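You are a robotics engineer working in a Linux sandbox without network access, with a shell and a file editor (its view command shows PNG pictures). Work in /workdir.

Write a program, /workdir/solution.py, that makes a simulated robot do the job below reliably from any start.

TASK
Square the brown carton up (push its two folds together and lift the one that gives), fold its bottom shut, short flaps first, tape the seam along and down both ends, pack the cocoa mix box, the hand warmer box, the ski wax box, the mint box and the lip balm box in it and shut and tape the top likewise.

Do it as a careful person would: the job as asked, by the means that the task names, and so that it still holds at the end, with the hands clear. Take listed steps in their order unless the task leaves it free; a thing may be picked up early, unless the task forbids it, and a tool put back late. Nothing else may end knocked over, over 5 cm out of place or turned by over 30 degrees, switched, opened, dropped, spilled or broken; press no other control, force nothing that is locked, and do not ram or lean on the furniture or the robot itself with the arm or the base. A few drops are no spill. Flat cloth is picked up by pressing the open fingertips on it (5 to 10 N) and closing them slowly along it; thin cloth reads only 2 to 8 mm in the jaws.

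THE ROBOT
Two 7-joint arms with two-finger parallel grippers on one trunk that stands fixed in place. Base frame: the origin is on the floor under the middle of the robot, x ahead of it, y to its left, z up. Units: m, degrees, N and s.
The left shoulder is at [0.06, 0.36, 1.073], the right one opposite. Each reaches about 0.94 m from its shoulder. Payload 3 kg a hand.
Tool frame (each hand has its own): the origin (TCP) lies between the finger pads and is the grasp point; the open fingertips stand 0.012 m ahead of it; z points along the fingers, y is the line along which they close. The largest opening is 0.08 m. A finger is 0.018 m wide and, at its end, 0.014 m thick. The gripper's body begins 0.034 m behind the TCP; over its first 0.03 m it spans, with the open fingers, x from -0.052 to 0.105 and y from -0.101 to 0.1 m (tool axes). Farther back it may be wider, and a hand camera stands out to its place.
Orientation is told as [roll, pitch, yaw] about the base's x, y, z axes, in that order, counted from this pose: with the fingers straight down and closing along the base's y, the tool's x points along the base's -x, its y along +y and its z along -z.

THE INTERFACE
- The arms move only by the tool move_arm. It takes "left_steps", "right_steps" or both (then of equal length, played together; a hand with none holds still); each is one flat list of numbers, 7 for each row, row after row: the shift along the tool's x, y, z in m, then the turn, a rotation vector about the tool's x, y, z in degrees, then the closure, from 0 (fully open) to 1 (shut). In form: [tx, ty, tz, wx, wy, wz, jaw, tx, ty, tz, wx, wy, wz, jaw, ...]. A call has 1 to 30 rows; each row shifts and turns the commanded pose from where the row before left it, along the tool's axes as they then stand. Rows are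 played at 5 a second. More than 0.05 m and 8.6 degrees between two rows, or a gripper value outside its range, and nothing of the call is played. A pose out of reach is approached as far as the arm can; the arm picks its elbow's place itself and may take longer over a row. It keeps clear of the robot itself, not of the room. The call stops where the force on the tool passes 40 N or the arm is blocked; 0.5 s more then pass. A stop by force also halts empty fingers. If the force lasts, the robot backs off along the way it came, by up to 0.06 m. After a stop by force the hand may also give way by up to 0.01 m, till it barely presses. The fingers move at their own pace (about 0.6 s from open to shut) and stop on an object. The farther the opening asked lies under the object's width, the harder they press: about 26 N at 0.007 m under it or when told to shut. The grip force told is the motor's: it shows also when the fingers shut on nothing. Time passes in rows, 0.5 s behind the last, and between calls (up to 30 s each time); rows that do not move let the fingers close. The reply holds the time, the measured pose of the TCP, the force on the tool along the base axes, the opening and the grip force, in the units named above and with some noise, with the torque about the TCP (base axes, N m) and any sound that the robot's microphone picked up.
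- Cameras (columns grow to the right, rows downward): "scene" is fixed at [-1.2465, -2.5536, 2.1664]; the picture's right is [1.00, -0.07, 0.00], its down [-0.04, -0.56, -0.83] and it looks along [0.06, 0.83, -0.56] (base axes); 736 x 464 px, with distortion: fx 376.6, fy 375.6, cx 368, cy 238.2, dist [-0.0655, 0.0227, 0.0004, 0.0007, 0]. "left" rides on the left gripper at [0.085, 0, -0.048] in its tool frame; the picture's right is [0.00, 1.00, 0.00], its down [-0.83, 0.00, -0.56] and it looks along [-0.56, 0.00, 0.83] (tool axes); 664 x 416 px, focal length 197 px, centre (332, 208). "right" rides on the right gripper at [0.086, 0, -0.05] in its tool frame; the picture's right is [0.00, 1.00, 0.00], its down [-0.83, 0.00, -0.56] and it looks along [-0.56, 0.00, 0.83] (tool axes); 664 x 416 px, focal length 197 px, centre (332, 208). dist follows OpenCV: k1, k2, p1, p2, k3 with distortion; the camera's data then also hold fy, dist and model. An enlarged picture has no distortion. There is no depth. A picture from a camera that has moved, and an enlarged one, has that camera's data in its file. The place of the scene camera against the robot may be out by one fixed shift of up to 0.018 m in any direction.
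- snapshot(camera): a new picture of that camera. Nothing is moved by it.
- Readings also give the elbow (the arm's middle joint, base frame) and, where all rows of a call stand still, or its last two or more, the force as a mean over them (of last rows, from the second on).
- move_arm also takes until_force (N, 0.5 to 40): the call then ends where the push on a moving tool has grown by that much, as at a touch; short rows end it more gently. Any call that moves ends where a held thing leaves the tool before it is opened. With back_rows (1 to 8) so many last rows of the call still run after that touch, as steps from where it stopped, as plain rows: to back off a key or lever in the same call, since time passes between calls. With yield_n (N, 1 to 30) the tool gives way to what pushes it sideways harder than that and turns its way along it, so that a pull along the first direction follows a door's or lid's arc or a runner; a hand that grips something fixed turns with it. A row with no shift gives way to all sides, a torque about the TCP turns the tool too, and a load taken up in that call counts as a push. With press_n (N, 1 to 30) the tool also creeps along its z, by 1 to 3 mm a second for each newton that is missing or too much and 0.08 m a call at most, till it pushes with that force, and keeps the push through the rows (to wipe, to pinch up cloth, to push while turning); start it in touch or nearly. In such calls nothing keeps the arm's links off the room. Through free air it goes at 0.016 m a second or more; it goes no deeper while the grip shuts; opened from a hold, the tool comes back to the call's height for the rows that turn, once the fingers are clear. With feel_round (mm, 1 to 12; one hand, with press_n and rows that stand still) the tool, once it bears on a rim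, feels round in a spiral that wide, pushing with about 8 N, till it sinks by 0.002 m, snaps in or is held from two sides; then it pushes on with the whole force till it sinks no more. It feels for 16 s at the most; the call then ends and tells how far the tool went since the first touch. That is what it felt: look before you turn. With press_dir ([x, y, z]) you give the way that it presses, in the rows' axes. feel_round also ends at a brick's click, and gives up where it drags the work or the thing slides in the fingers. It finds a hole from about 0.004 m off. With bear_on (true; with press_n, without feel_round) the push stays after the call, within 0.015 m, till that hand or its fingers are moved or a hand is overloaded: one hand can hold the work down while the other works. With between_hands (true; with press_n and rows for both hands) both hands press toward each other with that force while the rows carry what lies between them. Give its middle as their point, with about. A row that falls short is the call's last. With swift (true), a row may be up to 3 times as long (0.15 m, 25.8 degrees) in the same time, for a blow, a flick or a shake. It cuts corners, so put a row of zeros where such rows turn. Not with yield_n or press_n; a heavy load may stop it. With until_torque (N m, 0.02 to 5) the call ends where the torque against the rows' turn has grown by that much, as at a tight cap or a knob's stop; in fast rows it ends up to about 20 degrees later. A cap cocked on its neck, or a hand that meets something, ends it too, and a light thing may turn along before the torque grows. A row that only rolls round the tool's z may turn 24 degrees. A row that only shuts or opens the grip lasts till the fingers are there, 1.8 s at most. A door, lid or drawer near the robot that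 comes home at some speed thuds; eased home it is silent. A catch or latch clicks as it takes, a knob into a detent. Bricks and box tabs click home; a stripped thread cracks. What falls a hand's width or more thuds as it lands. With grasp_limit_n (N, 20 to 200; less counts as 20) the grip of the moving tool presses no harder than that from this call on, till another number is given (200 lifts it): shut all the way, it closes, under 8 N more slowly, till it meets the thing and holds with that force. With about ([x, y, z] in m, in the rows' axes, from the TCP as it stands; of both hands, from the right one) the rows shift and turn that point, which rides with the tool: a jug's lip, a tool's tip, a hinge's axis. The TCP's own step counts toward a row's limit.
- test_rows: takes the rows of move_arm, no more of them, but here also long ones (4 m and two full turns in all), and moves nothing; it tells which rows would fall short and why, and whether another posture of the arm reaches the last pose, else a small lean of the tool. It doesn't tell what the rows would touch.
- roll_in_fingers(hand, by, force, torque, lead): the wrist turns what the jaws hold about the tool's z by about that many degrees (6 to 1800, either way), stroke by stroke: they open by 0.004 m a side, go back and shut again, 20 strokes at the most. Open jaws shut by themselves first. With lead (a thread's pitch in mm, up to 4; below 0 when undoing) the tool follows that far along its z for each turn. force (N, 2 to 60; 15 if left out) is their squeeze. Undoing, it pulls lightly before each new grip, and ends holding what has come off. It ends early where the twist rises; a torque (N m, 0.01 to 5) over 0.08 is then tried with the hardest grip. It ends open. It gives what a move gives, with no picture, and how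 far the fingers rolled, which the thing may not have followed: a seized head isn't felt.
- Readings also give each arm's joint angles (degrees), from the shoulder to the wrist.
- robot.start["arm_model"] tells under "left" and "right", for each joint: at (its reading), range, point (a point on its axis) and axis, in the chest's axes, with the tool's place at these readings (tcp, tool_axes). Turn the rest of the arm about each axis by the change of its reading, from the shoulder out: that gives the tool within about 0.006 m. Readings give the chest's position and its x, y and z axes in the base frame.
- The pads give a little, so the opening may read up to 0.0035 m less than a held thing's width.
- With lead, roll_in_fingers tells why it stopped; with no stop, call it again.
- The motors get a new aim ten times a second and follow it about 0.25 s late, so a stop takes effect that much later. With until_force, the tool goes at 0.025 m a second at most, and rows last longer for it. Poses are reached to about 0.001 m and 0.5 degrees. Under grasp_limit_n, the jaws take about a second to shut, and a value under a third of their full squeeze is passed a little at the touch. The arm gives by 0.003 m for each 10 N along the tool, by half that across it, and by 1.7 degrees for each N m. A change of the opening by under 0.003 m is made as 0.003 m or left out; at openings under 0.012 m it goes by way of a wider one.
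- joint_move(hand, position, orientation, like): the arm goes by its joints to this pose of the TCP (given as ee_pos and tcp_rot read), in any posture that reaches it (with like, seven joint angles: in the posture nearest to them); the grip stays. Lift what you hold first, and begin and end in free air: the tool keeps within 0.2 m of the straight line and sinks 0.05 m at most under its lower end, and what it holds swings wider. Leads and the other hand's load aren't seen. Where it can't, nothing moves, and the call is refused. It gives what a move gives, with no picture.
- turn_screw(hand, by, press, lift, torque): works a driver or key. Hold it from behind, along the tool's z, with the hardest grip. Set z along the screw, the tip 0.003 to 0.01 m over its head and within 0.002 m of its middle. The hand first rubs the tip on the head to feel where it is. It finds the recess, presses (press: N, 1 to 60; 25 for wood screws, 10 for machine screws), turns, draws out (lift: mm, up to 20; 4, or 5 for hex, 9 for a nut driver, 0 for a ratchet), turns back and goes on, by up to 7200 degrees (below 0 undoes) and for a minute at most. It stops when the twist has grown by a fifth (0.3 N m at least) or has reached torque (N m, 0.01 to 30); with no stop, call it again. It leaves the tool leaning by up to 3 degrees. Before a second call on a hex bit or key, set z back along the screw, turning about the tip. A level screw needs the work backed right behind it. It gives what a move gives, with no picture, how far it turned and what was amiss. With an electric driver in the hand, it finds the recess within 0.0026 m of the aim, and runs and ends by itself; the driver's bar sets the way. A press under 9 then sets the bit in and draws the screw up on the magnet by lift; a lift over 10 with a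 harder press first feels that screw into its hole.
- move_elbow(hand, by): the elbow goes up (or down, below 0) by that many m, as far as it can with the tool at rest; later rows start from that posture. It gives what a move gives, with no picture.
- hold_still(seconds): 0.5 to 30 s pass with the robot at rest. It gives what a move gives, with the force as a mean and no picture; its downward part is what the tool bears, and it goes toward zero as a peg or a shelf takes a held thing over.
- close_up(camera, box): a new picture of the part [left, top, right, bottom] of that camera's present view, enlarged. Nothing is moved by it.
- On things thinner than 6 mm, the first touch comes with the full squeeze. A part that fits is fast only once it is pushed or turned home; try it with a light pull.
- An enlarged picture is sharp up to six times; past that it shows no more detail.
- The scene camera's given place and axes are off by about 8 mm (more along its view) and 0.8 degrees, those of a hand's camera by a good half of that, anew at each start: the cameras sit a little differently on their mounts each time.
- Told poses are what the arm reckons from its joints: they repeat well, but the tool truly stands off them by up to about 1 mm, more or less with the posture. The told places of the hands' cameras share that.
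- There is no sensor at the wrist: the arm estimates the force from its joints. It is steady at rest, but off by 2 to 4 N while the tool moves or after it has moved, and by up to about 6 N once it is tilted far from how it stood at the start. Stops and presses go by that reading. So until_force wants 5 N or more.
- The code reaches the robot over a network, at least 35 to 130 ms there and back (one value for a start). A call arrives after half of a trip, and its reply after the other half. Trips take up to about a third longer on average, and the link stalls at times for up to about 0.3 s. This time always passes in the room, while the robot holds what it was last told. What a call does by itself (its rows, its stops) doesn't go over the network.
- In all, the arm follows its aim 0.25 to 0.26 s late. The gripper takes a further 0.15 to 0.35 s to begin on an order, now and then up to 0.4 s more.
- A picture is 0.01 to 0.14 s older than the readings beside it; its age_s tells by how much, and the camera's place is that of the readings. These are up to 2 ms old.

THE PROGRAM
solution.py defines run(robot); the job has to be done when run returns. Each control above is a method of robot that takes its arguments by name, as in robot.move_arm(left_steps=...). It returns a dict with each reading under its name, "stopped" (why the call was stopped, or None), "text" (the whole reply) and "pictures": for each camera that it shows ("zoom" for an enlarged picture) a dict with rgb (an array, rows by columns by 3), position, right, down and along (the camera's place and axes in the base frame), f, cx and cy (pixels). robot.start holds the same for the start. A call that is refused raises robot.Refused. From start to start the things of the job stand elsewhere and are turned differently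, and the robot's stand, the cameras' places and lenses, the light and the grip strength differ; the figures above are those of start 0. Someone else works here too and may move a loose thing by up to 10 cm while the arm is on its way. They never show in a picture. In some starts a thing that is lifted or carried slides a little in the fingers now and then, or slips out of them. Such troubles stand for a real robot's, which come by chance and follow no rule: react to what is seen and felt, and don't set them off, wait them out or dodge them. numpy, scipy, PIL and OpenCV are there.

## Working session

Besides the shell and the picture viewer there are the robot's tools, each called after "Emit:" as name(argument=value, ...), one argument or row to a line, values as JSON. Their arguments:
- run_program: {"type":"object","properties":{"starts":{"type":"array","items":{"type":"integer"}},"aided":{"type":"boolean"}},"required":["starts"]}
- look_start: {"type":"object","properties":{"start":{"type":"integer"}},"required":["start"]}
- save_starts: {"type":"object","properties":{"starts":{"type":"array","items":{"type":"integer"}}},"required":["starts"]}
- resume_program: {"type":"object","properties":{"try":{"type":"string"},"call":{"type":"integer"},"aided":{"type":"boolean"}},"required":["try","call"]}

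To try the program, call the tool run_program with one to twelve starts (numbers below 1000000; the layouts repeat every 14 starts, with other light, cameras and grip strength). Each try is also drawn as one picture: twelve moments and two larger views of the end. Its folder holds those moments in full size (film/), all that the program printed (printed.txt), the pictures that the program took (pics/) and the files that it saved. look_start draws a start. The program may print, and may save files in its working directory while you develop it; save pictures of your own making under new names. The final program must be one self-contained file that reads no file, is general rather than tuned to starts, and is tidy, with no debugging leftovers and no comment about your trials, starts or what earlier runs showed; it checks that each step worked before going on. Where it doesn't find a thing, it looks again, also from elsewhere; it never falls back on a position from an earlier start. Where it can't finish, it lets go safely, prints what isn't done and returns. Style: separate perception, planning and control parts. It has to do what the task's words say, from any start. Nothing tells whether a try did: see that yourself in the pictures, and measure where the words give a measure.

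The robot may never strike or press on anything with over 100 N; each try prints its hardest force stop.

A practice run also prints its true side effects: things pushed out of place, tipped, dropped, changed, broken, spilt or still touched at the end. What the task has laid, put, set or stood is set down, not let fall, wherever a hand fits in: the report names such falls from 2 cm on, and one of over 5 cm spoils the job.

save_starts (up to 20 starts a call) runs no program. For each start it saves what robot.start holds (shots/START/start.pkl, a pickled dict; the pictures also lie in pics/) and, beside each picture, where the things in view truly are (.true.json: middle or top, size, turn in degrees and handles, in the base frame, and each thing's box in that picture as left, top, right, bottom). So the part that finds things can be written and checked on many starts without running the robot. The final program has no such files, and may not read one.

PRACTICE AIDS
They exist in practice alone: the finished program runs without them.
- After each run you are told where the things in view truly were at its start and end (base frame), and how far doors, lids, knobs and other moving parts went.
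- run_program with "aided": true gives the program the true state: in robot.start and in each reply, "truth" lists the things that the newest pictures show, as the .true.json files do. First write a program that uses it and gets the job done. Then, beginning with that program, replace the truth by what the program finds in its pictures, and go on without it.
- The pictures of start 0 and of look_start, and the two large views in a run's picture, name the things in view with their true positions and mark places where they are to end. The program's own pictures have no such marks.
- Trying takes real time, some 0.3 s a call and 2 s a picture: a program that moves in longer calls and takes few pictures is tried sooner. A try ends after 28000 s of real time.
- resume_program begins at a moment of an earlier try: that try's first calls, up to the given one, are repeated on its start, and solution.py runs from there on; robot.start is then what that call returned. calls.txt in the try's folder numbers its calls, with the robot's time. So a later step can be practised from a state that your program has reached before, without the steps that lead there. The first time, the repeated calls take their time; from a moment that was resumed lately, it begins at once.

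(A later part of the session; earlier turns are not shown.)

```bash
cd /workdir; wc -l src/*; cat src/6_job.py
```

```text
   160 src/1_geometry.py
   199 src/2_shapes.py
   448 src/3_perception.py
   677 src/4_planning.py
   118 src/5_control.py
   631 src/6_job.py
  2233 total
# ======================================================================================
# The job
# ======================================================================================

TRIES = 5


class Job:
    """The steps of the work. Each looks first, acts, and checks what came of it."""

    def __init__(self, robot):
        self.arms = Arms(robot)
        self.eyes = Eyes(robot, self.arms)
        self.scene = None
        self.surveyed = False
        self.held = None  # a hand, and the thing that it holds with its pose in the tool frame
        self.held_gap = None
        self.gun_home = None  # where the tape gun was taken from, until it is back
        self.strip_laid = False  # by the sound of it, until the tape has been looked at
        self.upset = False  # by a trouble that has not been cleared up yet

    def steps(self):
        def shutting(end):
            return [(f"fold the short {end} flaps", self.fold_short),
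                    (f"fold the long {end} flaps", self.fold_long),
                    (f"tape the {end}", self.tape),
                    (f"put the tape gun back from the {end}", self.return_gun)]

        return [("find the things", self.survey),
                ("make room for the carton", self.make_room),
                ("square the carton up", self.square),
                ("stand the carton bottom up", lambda: self.turn_over("standing")),
                ("spread the long bottom flaps", self.spread),
                *shutting("bottom"),
                ("tip the carton on its end", lambda: self.turn_over("lying")),
                ("stand the carton upright", lambda: self.turn_over("standing")),
                ("make room for packing", self.make_room),
                ("spread the long top flaps", self.spread),
                *[(f"pack the {name}", lambda name=name: self.pack(name)) for name in GOODS],
                *shutting("top")]

    # ---- Getting about ----

    def travel(self, goals, step=0.036):
        for hand in goals:
            self.arms.resync(hand)
        load = self.held[1] if self.held and self.held[0] in goals else None
        twists = {hand: self.arms.twist(hand) for hand in goals}
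        self.arms.move(transit(self.scene, self.arms.aim, twists, goals, load), step, 8)

    def park(self, *hands):
        goals = {hand: parked(hand, self.scene.table) for hand in hands}
        if any(self.arms.aim[hand].apart(goal)[0] > 0.01 for hand, goal in goals.items()):
            self.travel(goals)

    def unwind(self):
        holding = self.held[0] if self.held else None
        for hand in SIDE:
            if hand != holding and self.arms.is_wound_up(hand):
                self.park(hand)
                self.arms.unwind(hand)

    def approach(self, plan, update):
        """Brings hands to the start of a plan, and looks from there. Plans anew for as long
        as that shows the work to lie elsewhere. Gives the rest of the paths."""
        paths = plan()
        for _ in range(5):
            self.travel({hand: path[0] for hand, path in paths.items()})
            update(self.eyes.look(*paths))
            paths = plan()
            if all(np.less(self.arms.aim[hand].apart(path[0]), (0.015, 8)).all()
                   for hand, path in paths.items()):
                self.arms.move(part(paths, 0, 1))
                return part(paths, 1)
        raise Trouble("the work does not stay where it is seen")

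    def approach_carton(self, plan):
        """The plan is for the carton as seen last. If it is not there, it is looked for."""
        is_sure = False

        def update(views):
            nonlocal is_sure
            if self.held:
                self.see_held(views)
            if not (is_sure or is_there(self.past_held(views), self.scene)):
                before = self.scene.carton
                is_sure = is_same_place(self.see_carton(), before)

        return self.approach(lambda: plan(self.scene.carton), update)

    # ---- Holding ----

    def take_hold(self, hand, thing, width, force):
        """Shuts the jaws on a thing, checks their gap, and lifts it."""
        self.held, self.held_gap = (hand, thing), width
        self.arms.grip(hand, 0.0, grasp_limit_n=force)
        if not self.is_holding():
            self.let_go(min(width + 2 * PICK_PLAY, FULL_GAP), 0.06)
            raise Trouble(f"the {thing.name} is not in the fingers")
        self.arms.move({hand: [self.arms.aim[hand] + 0.05 * Z]}, 0.012)

    def is_holding(self):
        self.arms.wait(0.5)
        return abs(self.arms.pose(self.held[0]).gap - self.held_gap) < 0.006

    def let_go(self, gap, rise):
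        hand = self.held[0]
        self.arms.grip(hand, gap)
        self.held = None
        self.arms.move({hand: [self.arms.aim[hand] + rise * Z]}, 0.015)

    # ---- Looking ----

    def survey(self):
        """Finds the things, the table's height and the true places of the hands' cameras."""
        arms = self.arms
        height = max(SHOULDER[2], *(arms.pose(hand).p[2] for hand in SIDE))
        arms.move({hand: [arms.aim[hand] + (height - arms.aim[hand].p[2]) * Z,
                          Pose((0.6, WORK_PLACE[1] + 0.24 * side, SHOULDER[2]), tool(), FULL_GAP)]
                   for hand, side in SIDE.items()}, 0.036, 8)
        self.scene, self.eyes.mounts = Scene(USUAL_TABLE), {hand: Pose() for hand in SIDE}
        views = self.eyes.look(*SIDE)
        carton = self.search("carton", lambda views: find_flat_carton(views, USUAL_TABLE), views)
        self.scene = Scene(carton.pose.p[2], carton)
        for yaw in (-25, 50, 120):
            self.travel({hand: carton.pose @ Pose((0, 0.16 * side, 0.26), tool(-side * yaw, 10), FULL_GAP)
                         for hand, side in SIDE.items()})
            views += self.eyes.look(*SIDE)
        self.scene, self.eyes.mounts = calibrated(views, self.scene)
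        self.see_gun(views)
        for name in GOODS:
            self.see_box(name, views)
        self.scene, self.eyes.mounts = calibrated(views, self.scene, self.feel_table())
        self.surveyed = True

    def feel_table(self):
        """The table's height, by a light touch at a free spot near the carton."""
        scene = self.scene
        spots = [Pose((x, y, scene.table + TIP), tool(), 0.0)
                 for x in np.arange(0.58, 0.8, 0.04) for y in np.arange(-0.44, 0.37, 0.04)]
        blocks = scene.blocks()
        spot = max(spots, key=lambda pose: clearance(hand_points(pose), blocks))
        hand = hand_for(spot.p)
        self.travel({hand: spot + 0.05 * Z})
        self.arms.move({hand: [spot + 0.015 * Z]})
        if not self.arms.move({hand: [spot + -0.02 * Z]}, 0.003, until_force=6):
            raise Trouble("the table is not felt where it is seen")
        table = self.arms.pose(hand).p[2] - TIP - 0.0005
        self.arms.move({hand: [spot + 0.05 * Z]}, 0.02)
        return table

    def search(self, name, find, views=()):
        """What a finder makes of these views, or else of views from ever other places."""
        found = find(views) if views else None
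        views = []
        for goals in lookouts(self.scene):
            if found:
                break
            if self.held:
                goals[self.held[0]] = goals[self.held[0]].with_gap(None)
            self.travel(goals)
            views += self.past_held(self.eyes.look(*SIDE))
            found = find(views)
        if not found:
            raise Trouble(f"the {name} is not seen")
        return found

    def expect(self, carton):
        """What the carton is about to become. Until it is seen again, it may also be as it was."""
        self.scene.instead.append(self.scene.carton)
        self.scene.carton = carton

    def see_carton(self, bends=()):
        scene = self.scene
        scene.carton = self.search("carton", lambda views: find_carton(views, scene, bends))
        scene.instead = []
        return scene.carton

    def see_box(self, name, views):
        scene = self.scene
        box = scene.loose[name] = self.search(name, lambda views: find_box(views, name, scene), views)
        inside = Box(name, scene.carton.pose.inverse() @ box.pose)
        if scene.carton.is_open() and is_inside(inside):
            scene.packed[name] = inside
            del scene.loose[name]

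    def see_gun(self, views):
        self.scene.gun = self.search("tape gun", lambda views: find_gun(views, self.scene), views)

    def see_all(self, bends=()):
        self.see_carton(bends)
        self.park(*SIDE)
        views = self.eyes.look(*SIDE)
        self.see_gun(views)
        for name in list(self.scene.loose):
            with suppress(Trouble):  # it may lie under the gun, and is looked for again in its turn
                self.see_box(name, views)

    def past_held(self, views):
        """New views, knowing that a held thing hides part of them."""
        if self.held is None:
            return views
        hand, thing = self.held
        blocks = [block.placed(self.arms.pose(hand)) for block in thing.blocks()]
        return [view.behind(blocks) for view in views]

    def see_held(self, views):
        """Measures how the held thing sits in the fingers."""
        hand, thing = self.held
        pose = self.arms.pose(hand)
        seen = find_held(views, replace(thing, pose=pose @ thing.pose), pose)
        if seen is None:
            raise Trouble(f"the {thing.name} is not seen in the hand")
        self.held = hand, replace(seen, pose=pose.inverse() @ seen.pose)

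    # ---- Boxes on the table ----

    def make_room(self):
        """Moves the boxes that are in the way, or could not be grasped later, to better places."""
        scene = self.scene
        for _ in range(12):
            room = needed_room(scene)
            futures = {name: packing_scene(scene, name) for name in GOODS}

            def is_clear(box, margin=0.012):
                return clearance(room, box.blocks()) > margin

            def is_good(box, margin=0.012):
                return is_clear(box, margin) and grasp_to_pack(
                    futures[box.name], box, usual_grips()[box.name], margin)

            boxes = sorted(scene.loose.values(), key=lambda box: -box.pose.p[0])
            in_the_way = [box.name for box in boxes if not is_clear(box, 0.005)]
            awkward = [box.name for box in boxes if not is_good(box, 0.005)]
            if not (any(self.shift(name, is_good) for name in awkward)
                    or any(self.shift(name, is_clear) for name in in_the_way)):
                break
        if in_the_way:
            raise Trouble(f"the {in_the_way[0]} is in the way")

    def shift(self, name, is_good):
        """Brings a box one move nearer to lying flat at a good place, if there is a way."""
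        scene, box = self.scene, self.scene.loose[name]

        def can_grasp(box):
            return any(any_grasps(scene, box))

        if toppling(scene, box):
            self.topple(name)
        elif grasp_to_move(scene, box, is_good):
            self.take_box(name, lambda box: grasp_to_move(scene, box, is_good))
            self.lay_box_down(is_good)
        elif not can_grasp(box) and dragging(scene, box, can_grasp):
            hand, (start, shift) = self.approach_box(
                name, lambda box: dragging(scene, box, can_grasp), itemgetter(0))
            self.drag(hand, start, shift, force=8)
            scene.loose[name] = Box(name, scene.loose[name].pose + shift)
            self.see_box(name, self.eyes.look(hand))
        else:
            return False
        return True

    def approach_box(self, name, plan, first_pose):
        """Brings the nearer hand over a box. Gives that hand, and the plan for the box."""
        plans = []

        def paths():
            box = self.scene.loose[name]
            plans.append((hand_for(box.pose.p), plan(box)))
            hand, result = plans[-1]
            if result is None:
                raise Trouble(f"the {name} cannot be handled where it lies")
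            self.park(*(other for other in SIDE if other != hand))
            return {hand: [first_pose(result) + 0.07 * Z]}

        self.approach(paths, lambda views: self.see_box(name, views))
        return plans[-1]

    def topple(self, name):
        hand, way = self.approach_box(name, lambda box: toppling(self.scene, box), itemgetter(0))
        self.arms.move({hand: way[:1]}, 0.01)
        self.arms.move({hand: way[1:]}, 0.005)
        self.arms.move({hand: [way[-1] + 0.1 * Z]}, 0.02)
        self.see_box(name, self.eyes.look(hand))

    def drag(self, hand, start, shift, force):
        arms = self.arms
        arms.move({hand: [start + 0.004 * Z]}, 0.01, until_force=8)
        down = dict(press_n=force, press_dir=(-Z @ start.R).tolist())
        arms.move({hand: [arms.aim[hand]] * 8 + [arms.aim[hand] + shift]}, 0.007, **down)
        arms.move({hand: [arms.aim[hand] + 0.09 * Z]}, 0.015)

    def take_box(self, name, plan):
        arms = self.arms
        hand, (grasp, held) = self.approach_box(name, plan, itemgetter(0))
        arms.move({hand: [grasp]}, 0.01)
        self.scene.loose[name] = Box(name, grasp @ held.pose)
        self.take_hold(hand, held, np.abs(held.pose.R[1]) @ held.size, force=20)

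    def lay_box_down(self, is_good):
        hand, box = self.held
        old = self.scene.loose[box.name].pose

        def plan():
            release = (laying_down(self.scene, hand, self.held[1], old, is_good)
                       or laying_down(self.scene, hand, self.held[1], old, lambda box: True))
            if release is None:
                raise Trouble(f"there is no room for the {box.name}")
            return release

        self.travel({hand: plan().with_gap(0.0) + 0.04 * Z})
        self.see_held(self.eyes.look(hand))
        release = plan()
        if release.apart(self.arms.aim[hand])[0] > 0.05:
            self.travel({hand: release.with_gap(0.0) + 0.04 * Z})
        self.arms.move({hand: [release.with_gap(0.0) + height * Z for height in (0.04, 0.001)]}, 0.007)
        self.scene.loose[box.name] = Box(box.name, release @ self.held[1].pose)
        self.let_go(release.gap, 0.08)
        self.see_box(box.name, self.eyes.look(hand))

    # ---- The carton ----

    def square(self):
        arms = self.arms
        if self.scene.carton.stance == "flat":
            arms.move(self.approach_carton(lambda carton: part(squaring(carton)[0][0], 0, 2)), 0.012)
            (together, over, back, leave), squared = squaring(self.scene.carton)
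            self.expect(replace(self.scene.carton, skew=70))
            self.expect(squared)
            arms.move(part(together, 2), 0.002)
            arms.move(over, 0.012, 8)
            arms.wait(10)  # card keeps more of a fold that is held for a while
            arms.move(back, 0.012, 8)
            arms.move(leave, 0.012)
        if self.see_carton().stance != "lying" or abs(self.scene.carton.skew) > 25:
            raise Trouble("the carton has not stayed square")

    def carry(self, plan):
        self.approach_carton(lambda carton: plan(carton)[0][0][0])
        stages, result = plan(self.scene.carton)
        self.expect(result)
        for paths, step in stages[1:]:
            self.arms.move(paths, step)
        self.see_carton()

    def turn_over(self, stance):
        if self.scene.carton.stance != stance:
            self.carry(turning_over)
        if self.scene.carton.stance != stance:
            raise Trouble("the carton has not turned over")

    def centre(self):
        """Only at the work place are both ends of the carton within reach."""
        for _ in range(2):
            off = self.scene.carton.pose.apart(work_pose(self.scene.table))
            if np.greater(off, (0.011, 2.5)).any():
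                self.carry(centring)

    def spread(self):
        self.centre()
        paths = self.approach_carton(spreading)
        self.expect(self.scene.carton.bent(LONG_FLAPS, SPREAD))
        self.arms.move(part(paths, 0, -1))
        self.arms.wait(10)
        self.arms.move(part(paths, -1), 0.02)
        if self.see_carton(LONG_FLAPS).flaps[LONG_FLAPS].max() > -45:
            raise Trouble("the long flaps have not stayed spread")

    def fold_short(self):
        paths = self.approach_carton(folding_short)
        self.expect(self.scene.carton.bent(SHORT_FLAPS, 60))
        self.arms.move(part(paths, 0, 1), 0.012)
        self.arms.move(part(paths, 1, -1), 0.006)
        self.arms.wait(12)
        self.arms.move(part(paths, -1), 0.02)
        if self.see_carton(SHORT_FLAPS).flaps[SHORT_FLAPS].min() < 50:
            raise Trouble("the short flaps have not stayed folded")

    def fold_long(self):
        """The short flaps are held down until the first long flap lies on them."""
        arms = self.arms
        self.park("left")
        hold = self.approach_carton(holding_short)
        arms.move(part(hold, 0, 1))
        carton, folds = self.scene.carton, {}
        for hand, number in zip(SIDE, LONG_FLAPS):
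            folds.update(folding_long(carton, hand))
            self.travel({hand: folds[hand][0]})
            arms.move({hand: folds[hand][1:-1]})
            self.expect(self.scene.carton.bent([number, *SHORT_FLAPS], (42, 87, 87)))
            if hand == "left":
                arms.move(part(hold, 1), 0.02)
        arms.wait(10)
        arms.move(part(folds, -1), 0.015)
        if self.see_carton(LONG_FLAPS).flaps[LONG_FLAPS].min() < 28:
            raise Trouble("the long flaps have not stayed folded")

    # ---- Taping ----

    def tape(self):
        if not self.strip_laid:
            self.lay_strip()
        scene, carton = self.scene, self.scene.carton
        for aside in (0, 0.12):
            self.travel({"left": carton_viewpoints(carton)["left"] + -aside * Y})
            views = self.eyes.look("left")
            scene.carton = find_carton(views, replace(scene, instead=[])) or carton
            if is_taped(views[0], scene.carton):
                scene.instead, self.strip_laid = [], False
                return
        self.strip_laid = False
        raise Trouble("the tape is not seen on the seam")

    def lay_strip(self):
        """The left hand holds the flaps shut while the right one draws the gun over them.
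        Tape rips as it is laid, and snaps where it ends."""
        arms, scene = self.arms, self.scene
        self.ready_gun()
        self.centre()
        self.park("right")
        arms.move(self.approach_carton(holding_seam), 0.006)
        self.expect(scene.carton.bent(LONG_FLAPS + SHORT_FLAPS, 90))
        self.travel({"right": carton_viewpoints(scene.carton)["right"] + -0.06 * Y})
        carton = scene.carton = find_carton(self.eyes.look(*SIDE), scene) or scene.carton
        self.take_gun()
        arms.move(part(holding_seam(carton), -1), 0.004)
        self.travel({"right": self.gun_hand(GUN_READY)})
        far, seam, near = map(arms.sounds_of, (self.tape_far_wall, self.tape_seam, self.tape_near_wall))
        self.strip_laid = (all("rip" in sounds for sounds in (far, seam, near))
                           and "snap" not in far[-1:] + seam + near[:1])
        self.guide(from_near_wall(), 0.025)
        arms.move(part(holding_beside_seam(carton), 5), 0.015)
        if not self.strip_laid:
            raise Trouble("the tape was not heard to go on in one piece")

    def gun_hand(self, key):
        return gun_at(self.scene.carton, *key) @ self.held[1].pose.inverse()

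    def guide(self, keys, step):
        self.arms.move({"right": [self.gun_hand(key) for key in keys]}, step, 6)

    def press_roller(self, direction, force, most, sound="rip"):
        """Feels forward until the tape is heard. Gives how far it went."""
        return self.arms.press("right", self.scene.carton.pose.R @ direction, force, most, sound)

    def tape_far_wall(self):
        keys = to_far_wall()
        self.guide(keys[:1], 0.03)
        self.see_held(self.eyes.look("left"))  # the handle blinds the right hand's camera
        self.guide(keys, 0.012)
        touch = keys[-1][0] - self.press_roller(-X, 5.5, 0.026)
        for along in touch - (0.001, 0.004, 0.007):
            self.guide([(along, up - TAPE_DOWN, FAR_SLOPE) for up in (0, 0.006)], 0.003)
            if "rip" in self.arms.heard:
                break
        self.guide([(along - 0.002, -0.004, FAR_SLOPE)], 0.005)

    def tape_seam(self):
        """Halfway along, the left hand gets out of the gun's way."""
        beside, keys = holding_beside_seam(self.scene.carton), over_far_edge()
        self.guide(keys, 0.005)
        far_half, near_half = along_seam(keys[-1][1] - self.press_roller(-Z, 8, 0.016) - 0.0005)
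        self.guide(far_half, 0.006)
        self.arms.move(part(beside, 0, 1), 0.01)
        self.arms.move(part(beside, 1, 4), 0.03, 8)
        self.arms.move(part(beside, 4, 5), 0.005)
        self.guide(near_half, 0.007)

    def tape_near_wall(self):
        along, height, slope = along_seam(0)[1][-1]
        along += self.press_roller(X, 7, 0.016) + 0.0015
        self.guide([(along, height, slope), (along + 0.0015, -TAPE_DOWN, slope)], 0.005)
        self.guide([(along, -TAPE_DOWN, CUTTING_SLOPE)], 0.012)
        if "snap" not in self.arms.heard:
            self.press_roller(X, 5, 0.008, "snap")

    def ready_gun(self):
        """A gun that has fallen is brought to lie so that it can be taken."""
        scene = self.scene
        for _ in range(7):
            if can_take(scene, scene.gun):
                return
            self.gun_home = self.gun_home or scene.gun.pose
            self.park("left")
            if hoisting(scene, scene.gun):
                self.swing_gun_over()
            else:
                self.drag_gun()
        raise Trouble("the tape gun does not lie so that it can be taken")

    def approach_gun(self, hand, plan):
        """Brings a hand over the first pose of the plan for the gun, and gives that plan."""
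        def paths():
            poses = plan(self.scene.gun)
            if poses is None:
                raise Trouble("the tape gun cannot be handled where it lies")
            return {hand: [poses[0] + 0.08 * Z]}

        self.approach(paths, self.see_gun)
        return plan(self.scene.gun)

    def drag_gun(self):
        scene = self.scene
        hand = hand_for(scene.gun.bulk().pose.p)
        start, shift = self.approach_gun(hand, lambda gun: fetching(scene, gun))
        self.drag(hand, start, shift, force=14)
        scene.gun = Gun(scene.gun.pose + shift)
        self.see_all()

    def swing_gun_over(self):
        arms, scene = self.arms, self.scene
        pinch, hanging = self.approach_gun("right", lambda gun: hoisting(scene, gun))
        way = unhoisting(scene, self.gun_home, np.sign(pinch.R[:, 1] @ scene.gun.pose.R[:, 1]))
        arms.move({"right": [pinch]}, 0.01)
        arms.grip("right", 0.0, grasp_limit_n=20)
        try:
            if abs(arms.pose("right").gap - HANDLE.size[1]) > 0.006:
                raise Trouble("the tape gun is not in the fingers")
            arms.move({"right": [hanging]}, 0.015)
            self.travel({"right": way[0]}, step=0.015)
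            arms.move({"right": way}, 0.012)
        finally:
            arms.grip("right", pinch.gap)
        arms.move({"right": [arms.aim["right"] + 0.08 * Z]}, 0.015)
        self.see_all()

    def take_gun(self):
        arms = self.arms
        paths = self.approach(lambda: taking_gun(self.scene.gun), self.see_gun)
        arms.move(part(paths, 0, 2), 0.012)
        arms.move(part(paths, 2, 3), 0.002)
        arms.move(part(paths, 3), 0.001, until_force=10)
        arms.move({"right": [arms.aim["right"] + 0.0015 * Z]})
        self.gun_home = self.gun_home or self.scene.gun.pose
        sunk = arms.pose("right").p[2] - self.scene.gun.pose.p[2] - GUN_GRIP.p[2]
        self.take_hold("right", Gun((GUN_GRIP + sunk * Z).inverse()), HANDLE.size[1], force=200)

    def return_gun(self):
        if self.gun_home is None:
            return
        arms = self.arms
        if self.held is None:
            self.ready_gun()
            self.take_gun()
        down = self.gun_home @ self.held[1].pose.inverse()
        self.travel({"right": down + 0.05 * Z})
        arms.move({"right": [down + 0.015 * Z]})
        if arms.move({"right": [down]}, 0.002, until_force=8):
            arms.move({"right": [arms.aim["right"] + 0.001 * Z]})
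        self.scene.gun = Gun(self.gun_home)
        self.let_go(0.048, 0.08)
        self.see_gun(self.eyes.look("right"))
        if np.greater(self.scene.gun.pose.apart(self.gun_home), (0.025, 12)).any():
            raise Trouble("the tape gun does not lie where it belongs")
        self.gun_home = None

    # ---- Packing ----

    def pack(self, name):
        arms, scene = self.arms, self.scene
        if name in scene.packed:
            return
        slot, grips = slot_and_grips(scene.packed, name)
        for _ in range(4):
            if grasp_to_pack(scene, scene.loose[name], grips):
                break
            self.shift(name, lambda box: grasp_to_pack(scene, box, grips, 0.012))
        self.take_box(name, lambda box: grasp_to_pack(scene, box, grips))
        hand, box = self.held

        def plan(carton):
            release = setting_down(scene.packed, slot, self.held[1])[0]
            if release is None:
                raise Trouble(f"the {name} cannot be lowered into the carton as it is held")
            release = carton.pose @ release.with_gap(0.0)
            return {hand: [release + 0.14 * Z, release + 0.03 * Z, release]}

        paths = self.approach_carton(plan)
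        arms.move(part(paths, 0, 1), 0.012)
        arms.move(part(paths, 1), 0.004)
        scene.loose[name] = Box(name, scene.carton.pose @ slot + box.size[2] / 2 * Z)
        self.let_go(box.size[1] + RELEASE_PLAY, 0.13)
        self.see_box(name, self.eyes.look(hand))
        if name not in scene.packed:
            raise Trouble(f"the {name} does not lie well in the carton")

    # ---- After a trouble ----

    def recover(self):
        """Draws the hands off, puts down what they hold, and finds everything anew."""
        arms, scene = self.arms, self.scene
        scene.missed = arms.missed
        if self.held and not self.is_holding():
            self.held = None
        for hand in ("right", "left"):  # tape that is still on the gun must not lift the carton
            arms.resync(hand)
            for pose, step in zip(rising(hand, arms.aim[hand], scene.table), (0.005, 0.02)):
                with suppress(Trouble):
                    arms.move({hand: [pose]}, step)
        if self.held and isinstance(self.held[1], Gun):
            self.return_gun()
        elif self.held:
            self.lay_box_down(lambda box: True)
        self.see_all(LONG_FLAPS + SHORT_FLAPS)

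    def attempt(self, what, step):
        """Tells if a step was done, in at most a few tries."""
        for _ in range(TRIES):
            try:
                if self.upset:
                    self.recover()
                    self.upset = False
                if self.surveyed:
                    self.unwind()
                step()
                return True
            except Trouble as trouble:
                print(f"Trying to {what}: {trouble}.")
                self.upset = self.surveyed
        return False


def run(robot):
    job = Job(robot)
    steps = job.steps()
    for index, (what, step) in enumerate(steps):
        if not job.attempt(what, step):
            job.attempt("let go", lambda: None)
            print("Not done: " + "; ".join(what for what, _ in steps[index:]) + ".")
            return
    job.attempt("take the hands away", lambda: job.park(*SIDE))
```

```bash
cd /workdir; cat src/5_control.py; cat dev/build.sh; cat dev/sum.sh
```

```text
# ======================================================================================
# Control
# ======================================================================================

class Arms:
    """Plays paths of hand poses on the robot and keeps its latest readings."""

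    MAX_ROWS = 30
    PLAIN_POSTURE = [0, 0, 0, 120, 0, 60, 0]

    def __init__(self, robot):
        self.robot = robot
        self.reading = dict(robot.start)
        self.aim = {hand: self.pose(hand) for hand in SIDE}  # the commanded poses
        self.heard = []  # the latest sounds
        self.missed = []  # the poses that an arm has failed to reach

    def pose(self, hand):
        return hand_pose(self.reading, hand)

    def twist(self, hand):
        """The hand's twist, counted through whole turns as its last joint has made them."""
        last_joint = self.reading[hand + "_joint angles"][6]
        return nearest(swing_and_twist(self.pose(hand).R)[1], SIDE[hand] * last_joint)

    def force(self, hand):
        return np.array(self.reading[hand + "_force"])

    def resync(self, hand):
        self.aim[hand] = self.pose(hand).with_gap(self.aim[hand].gap)

    def note(self, reply):
        self.reading.update(reply)
        for line in reply["text"].splitlines():
            self.heard += line.partition("heard:")[2].replace(",", " ").split()
        return reply

    def sounds_of(self, action):
        self.heard = []
        action()
        return list(self.heard)

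    def wait(self, seconds):
        self.note(self.robot.hold_still(seconds=seconds))

    def is_wound_up(self, hand):
        """Whether the upper arm has drifted far round, which costs it reach and room."""
        return np.abs(self.reading[hand + "_joint angles"])[[0, 2]].max() > 40

    def unwind(self, hand):
        """Goes back to the plain posture, with the hand about where it is."""
        with suppress(self.robot.Refused):
            self.note(self.robot.joint_move(
                hand=hand, position=self.reading[hand + "_ee_pos"],
                orientation=self.reading[hand + "_tcp_rot"], like=self.PLAIN_POSTURE))
            self.resync(hand)

    def move(self, paths, step=0.008, swing=5.0, **options):
        """Follows paths in rows of at most this step and swing. Tells if a touch ended it,
        where until_force asks for one; any other stop is a Trouble."""
        rows, aims = self._rows(paths, step, swing)
        for first in range(0, len(aims), self.MAX_ROWS):
            last = min(first + self.MAX_ROWS, len(aims))
            steps = {hand + "_steps": np.ravel(rows[hand][first:last]).tolist() for hand in paths}
            try:
                reply = self.note(self.robot.move_arm(**steps, **options))
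            except self.robot.Refused as refusal:
                raise Trouble(f"a move was refused ({refusal})") from refusal
            self.aim.update(aims[last - 1])
            short = [hand for hand in paths if f"{hand} hand out of reach" in reply["text"]]
            missed = [hand for hand in short if self.pose(hand).apart(self.aim[hand])[0] > 0.012]
            self.missed += [self.aim[hand] for hand in missed]
            for hand in SIDE if reply["stopped"] else paths if "press_n" in options else short:
                self.resync(hand)  # a stop eases both hands off
            if reply["stopped"]:
                if "as much as was asked" in reply["stopped"]:
                    return True
                raise Trouble(reply["stopped"])
            if missed:
                raise Trouble(f"the {missed[0]} arm cannot reach a pose")
        return False

    def grip(self, hand, gap, **options):
        try:
            self.move({hand: [self.aim[hand].with_gap(gap)]}, **options)
        except Trouble:  # a jolt halts the jaws, and eases the hand off
            self.move({hand: [self.aim[hand].with_gap(gap) + 0.001 * Z]})

    def press(self, hand, direction, force, most, sound, step=0.002):
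        """Feels forward, from at least two steps off, until the hand pushes with a force, a
        sound is heard or it has gone as far as it may. Gives how far it went."""
        start, pushes, heard = self.aim[hand], [], len(self.heard)
        for gone in np.arange(step, most + step / 2, step):
            self.move({hand: [start + gone * direction] * 4})  # still rows give a mean force
            pushes.append(-self.force(hand) @ direction)
            if sound in self.heard[heard:] or pushes[-1] - np.mean(pushes[:2]) > force:
                break
        return gone

    def _rows(self, paths, step, swing):
        """The rows for move_arm by hand, and the commanded poses after each row."""
        rows, aims = {hand: [] for hand in paths}, []
        now = {hand: self.aim[hand] for hand in paths}
        for leg in zip(*paths.values()):
            starts, goals = now, dict(zip(paths, leg))
            count = max(np.divide(starts[hand].apart(goal), (step, swing)).max()
                        for hand, goal in goals.items())
            count = max(int(np.ceil(count - 1e-6)), 1)
            for share in np.arange(1, count + 1) / count:
                after = {hand: starts[hand].toward(goal, share) for hand, goal in goals.items()}
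                for hand, pose in after.items():
                    change = now[hand].inverse() @ pose
                    rows[hand].append([*change.p, *turn_vector(change.R), 1 - pose.gap / FULL_GAP])
                aims.append(after)
                now = after
        return rows, aims


#!/bin/bash
# build.sh [overlay ...]
cd /workdir; cat src/[1-6]_*.py > solution.py
for o in "$@"; do cat dev/overlay_$o.py >> solution.py; done
python3 -m py_compile solution.py && wc -l solution.py
#!/bin/bash
# digest of runs: sum.sh 061
for d in /workdir/runs/$1_*/; do echo "## $d"; grep "TROUBLE\|OFF\|NOTFOUND\|MOVED\|out of reach\|^END\|stopped in\|thud\|Error" $d/log.txt | grep -v "as much as was asked" | grep -v "see box \[11, 12\]" | grep -v "see carton.*lying.*MOVED 0.0[01]. [0-3] *$" | sed 's/approached as far as the arm can//; s/(1 is at the shoulder)//' | cut -c1-${2:-210}; done
```

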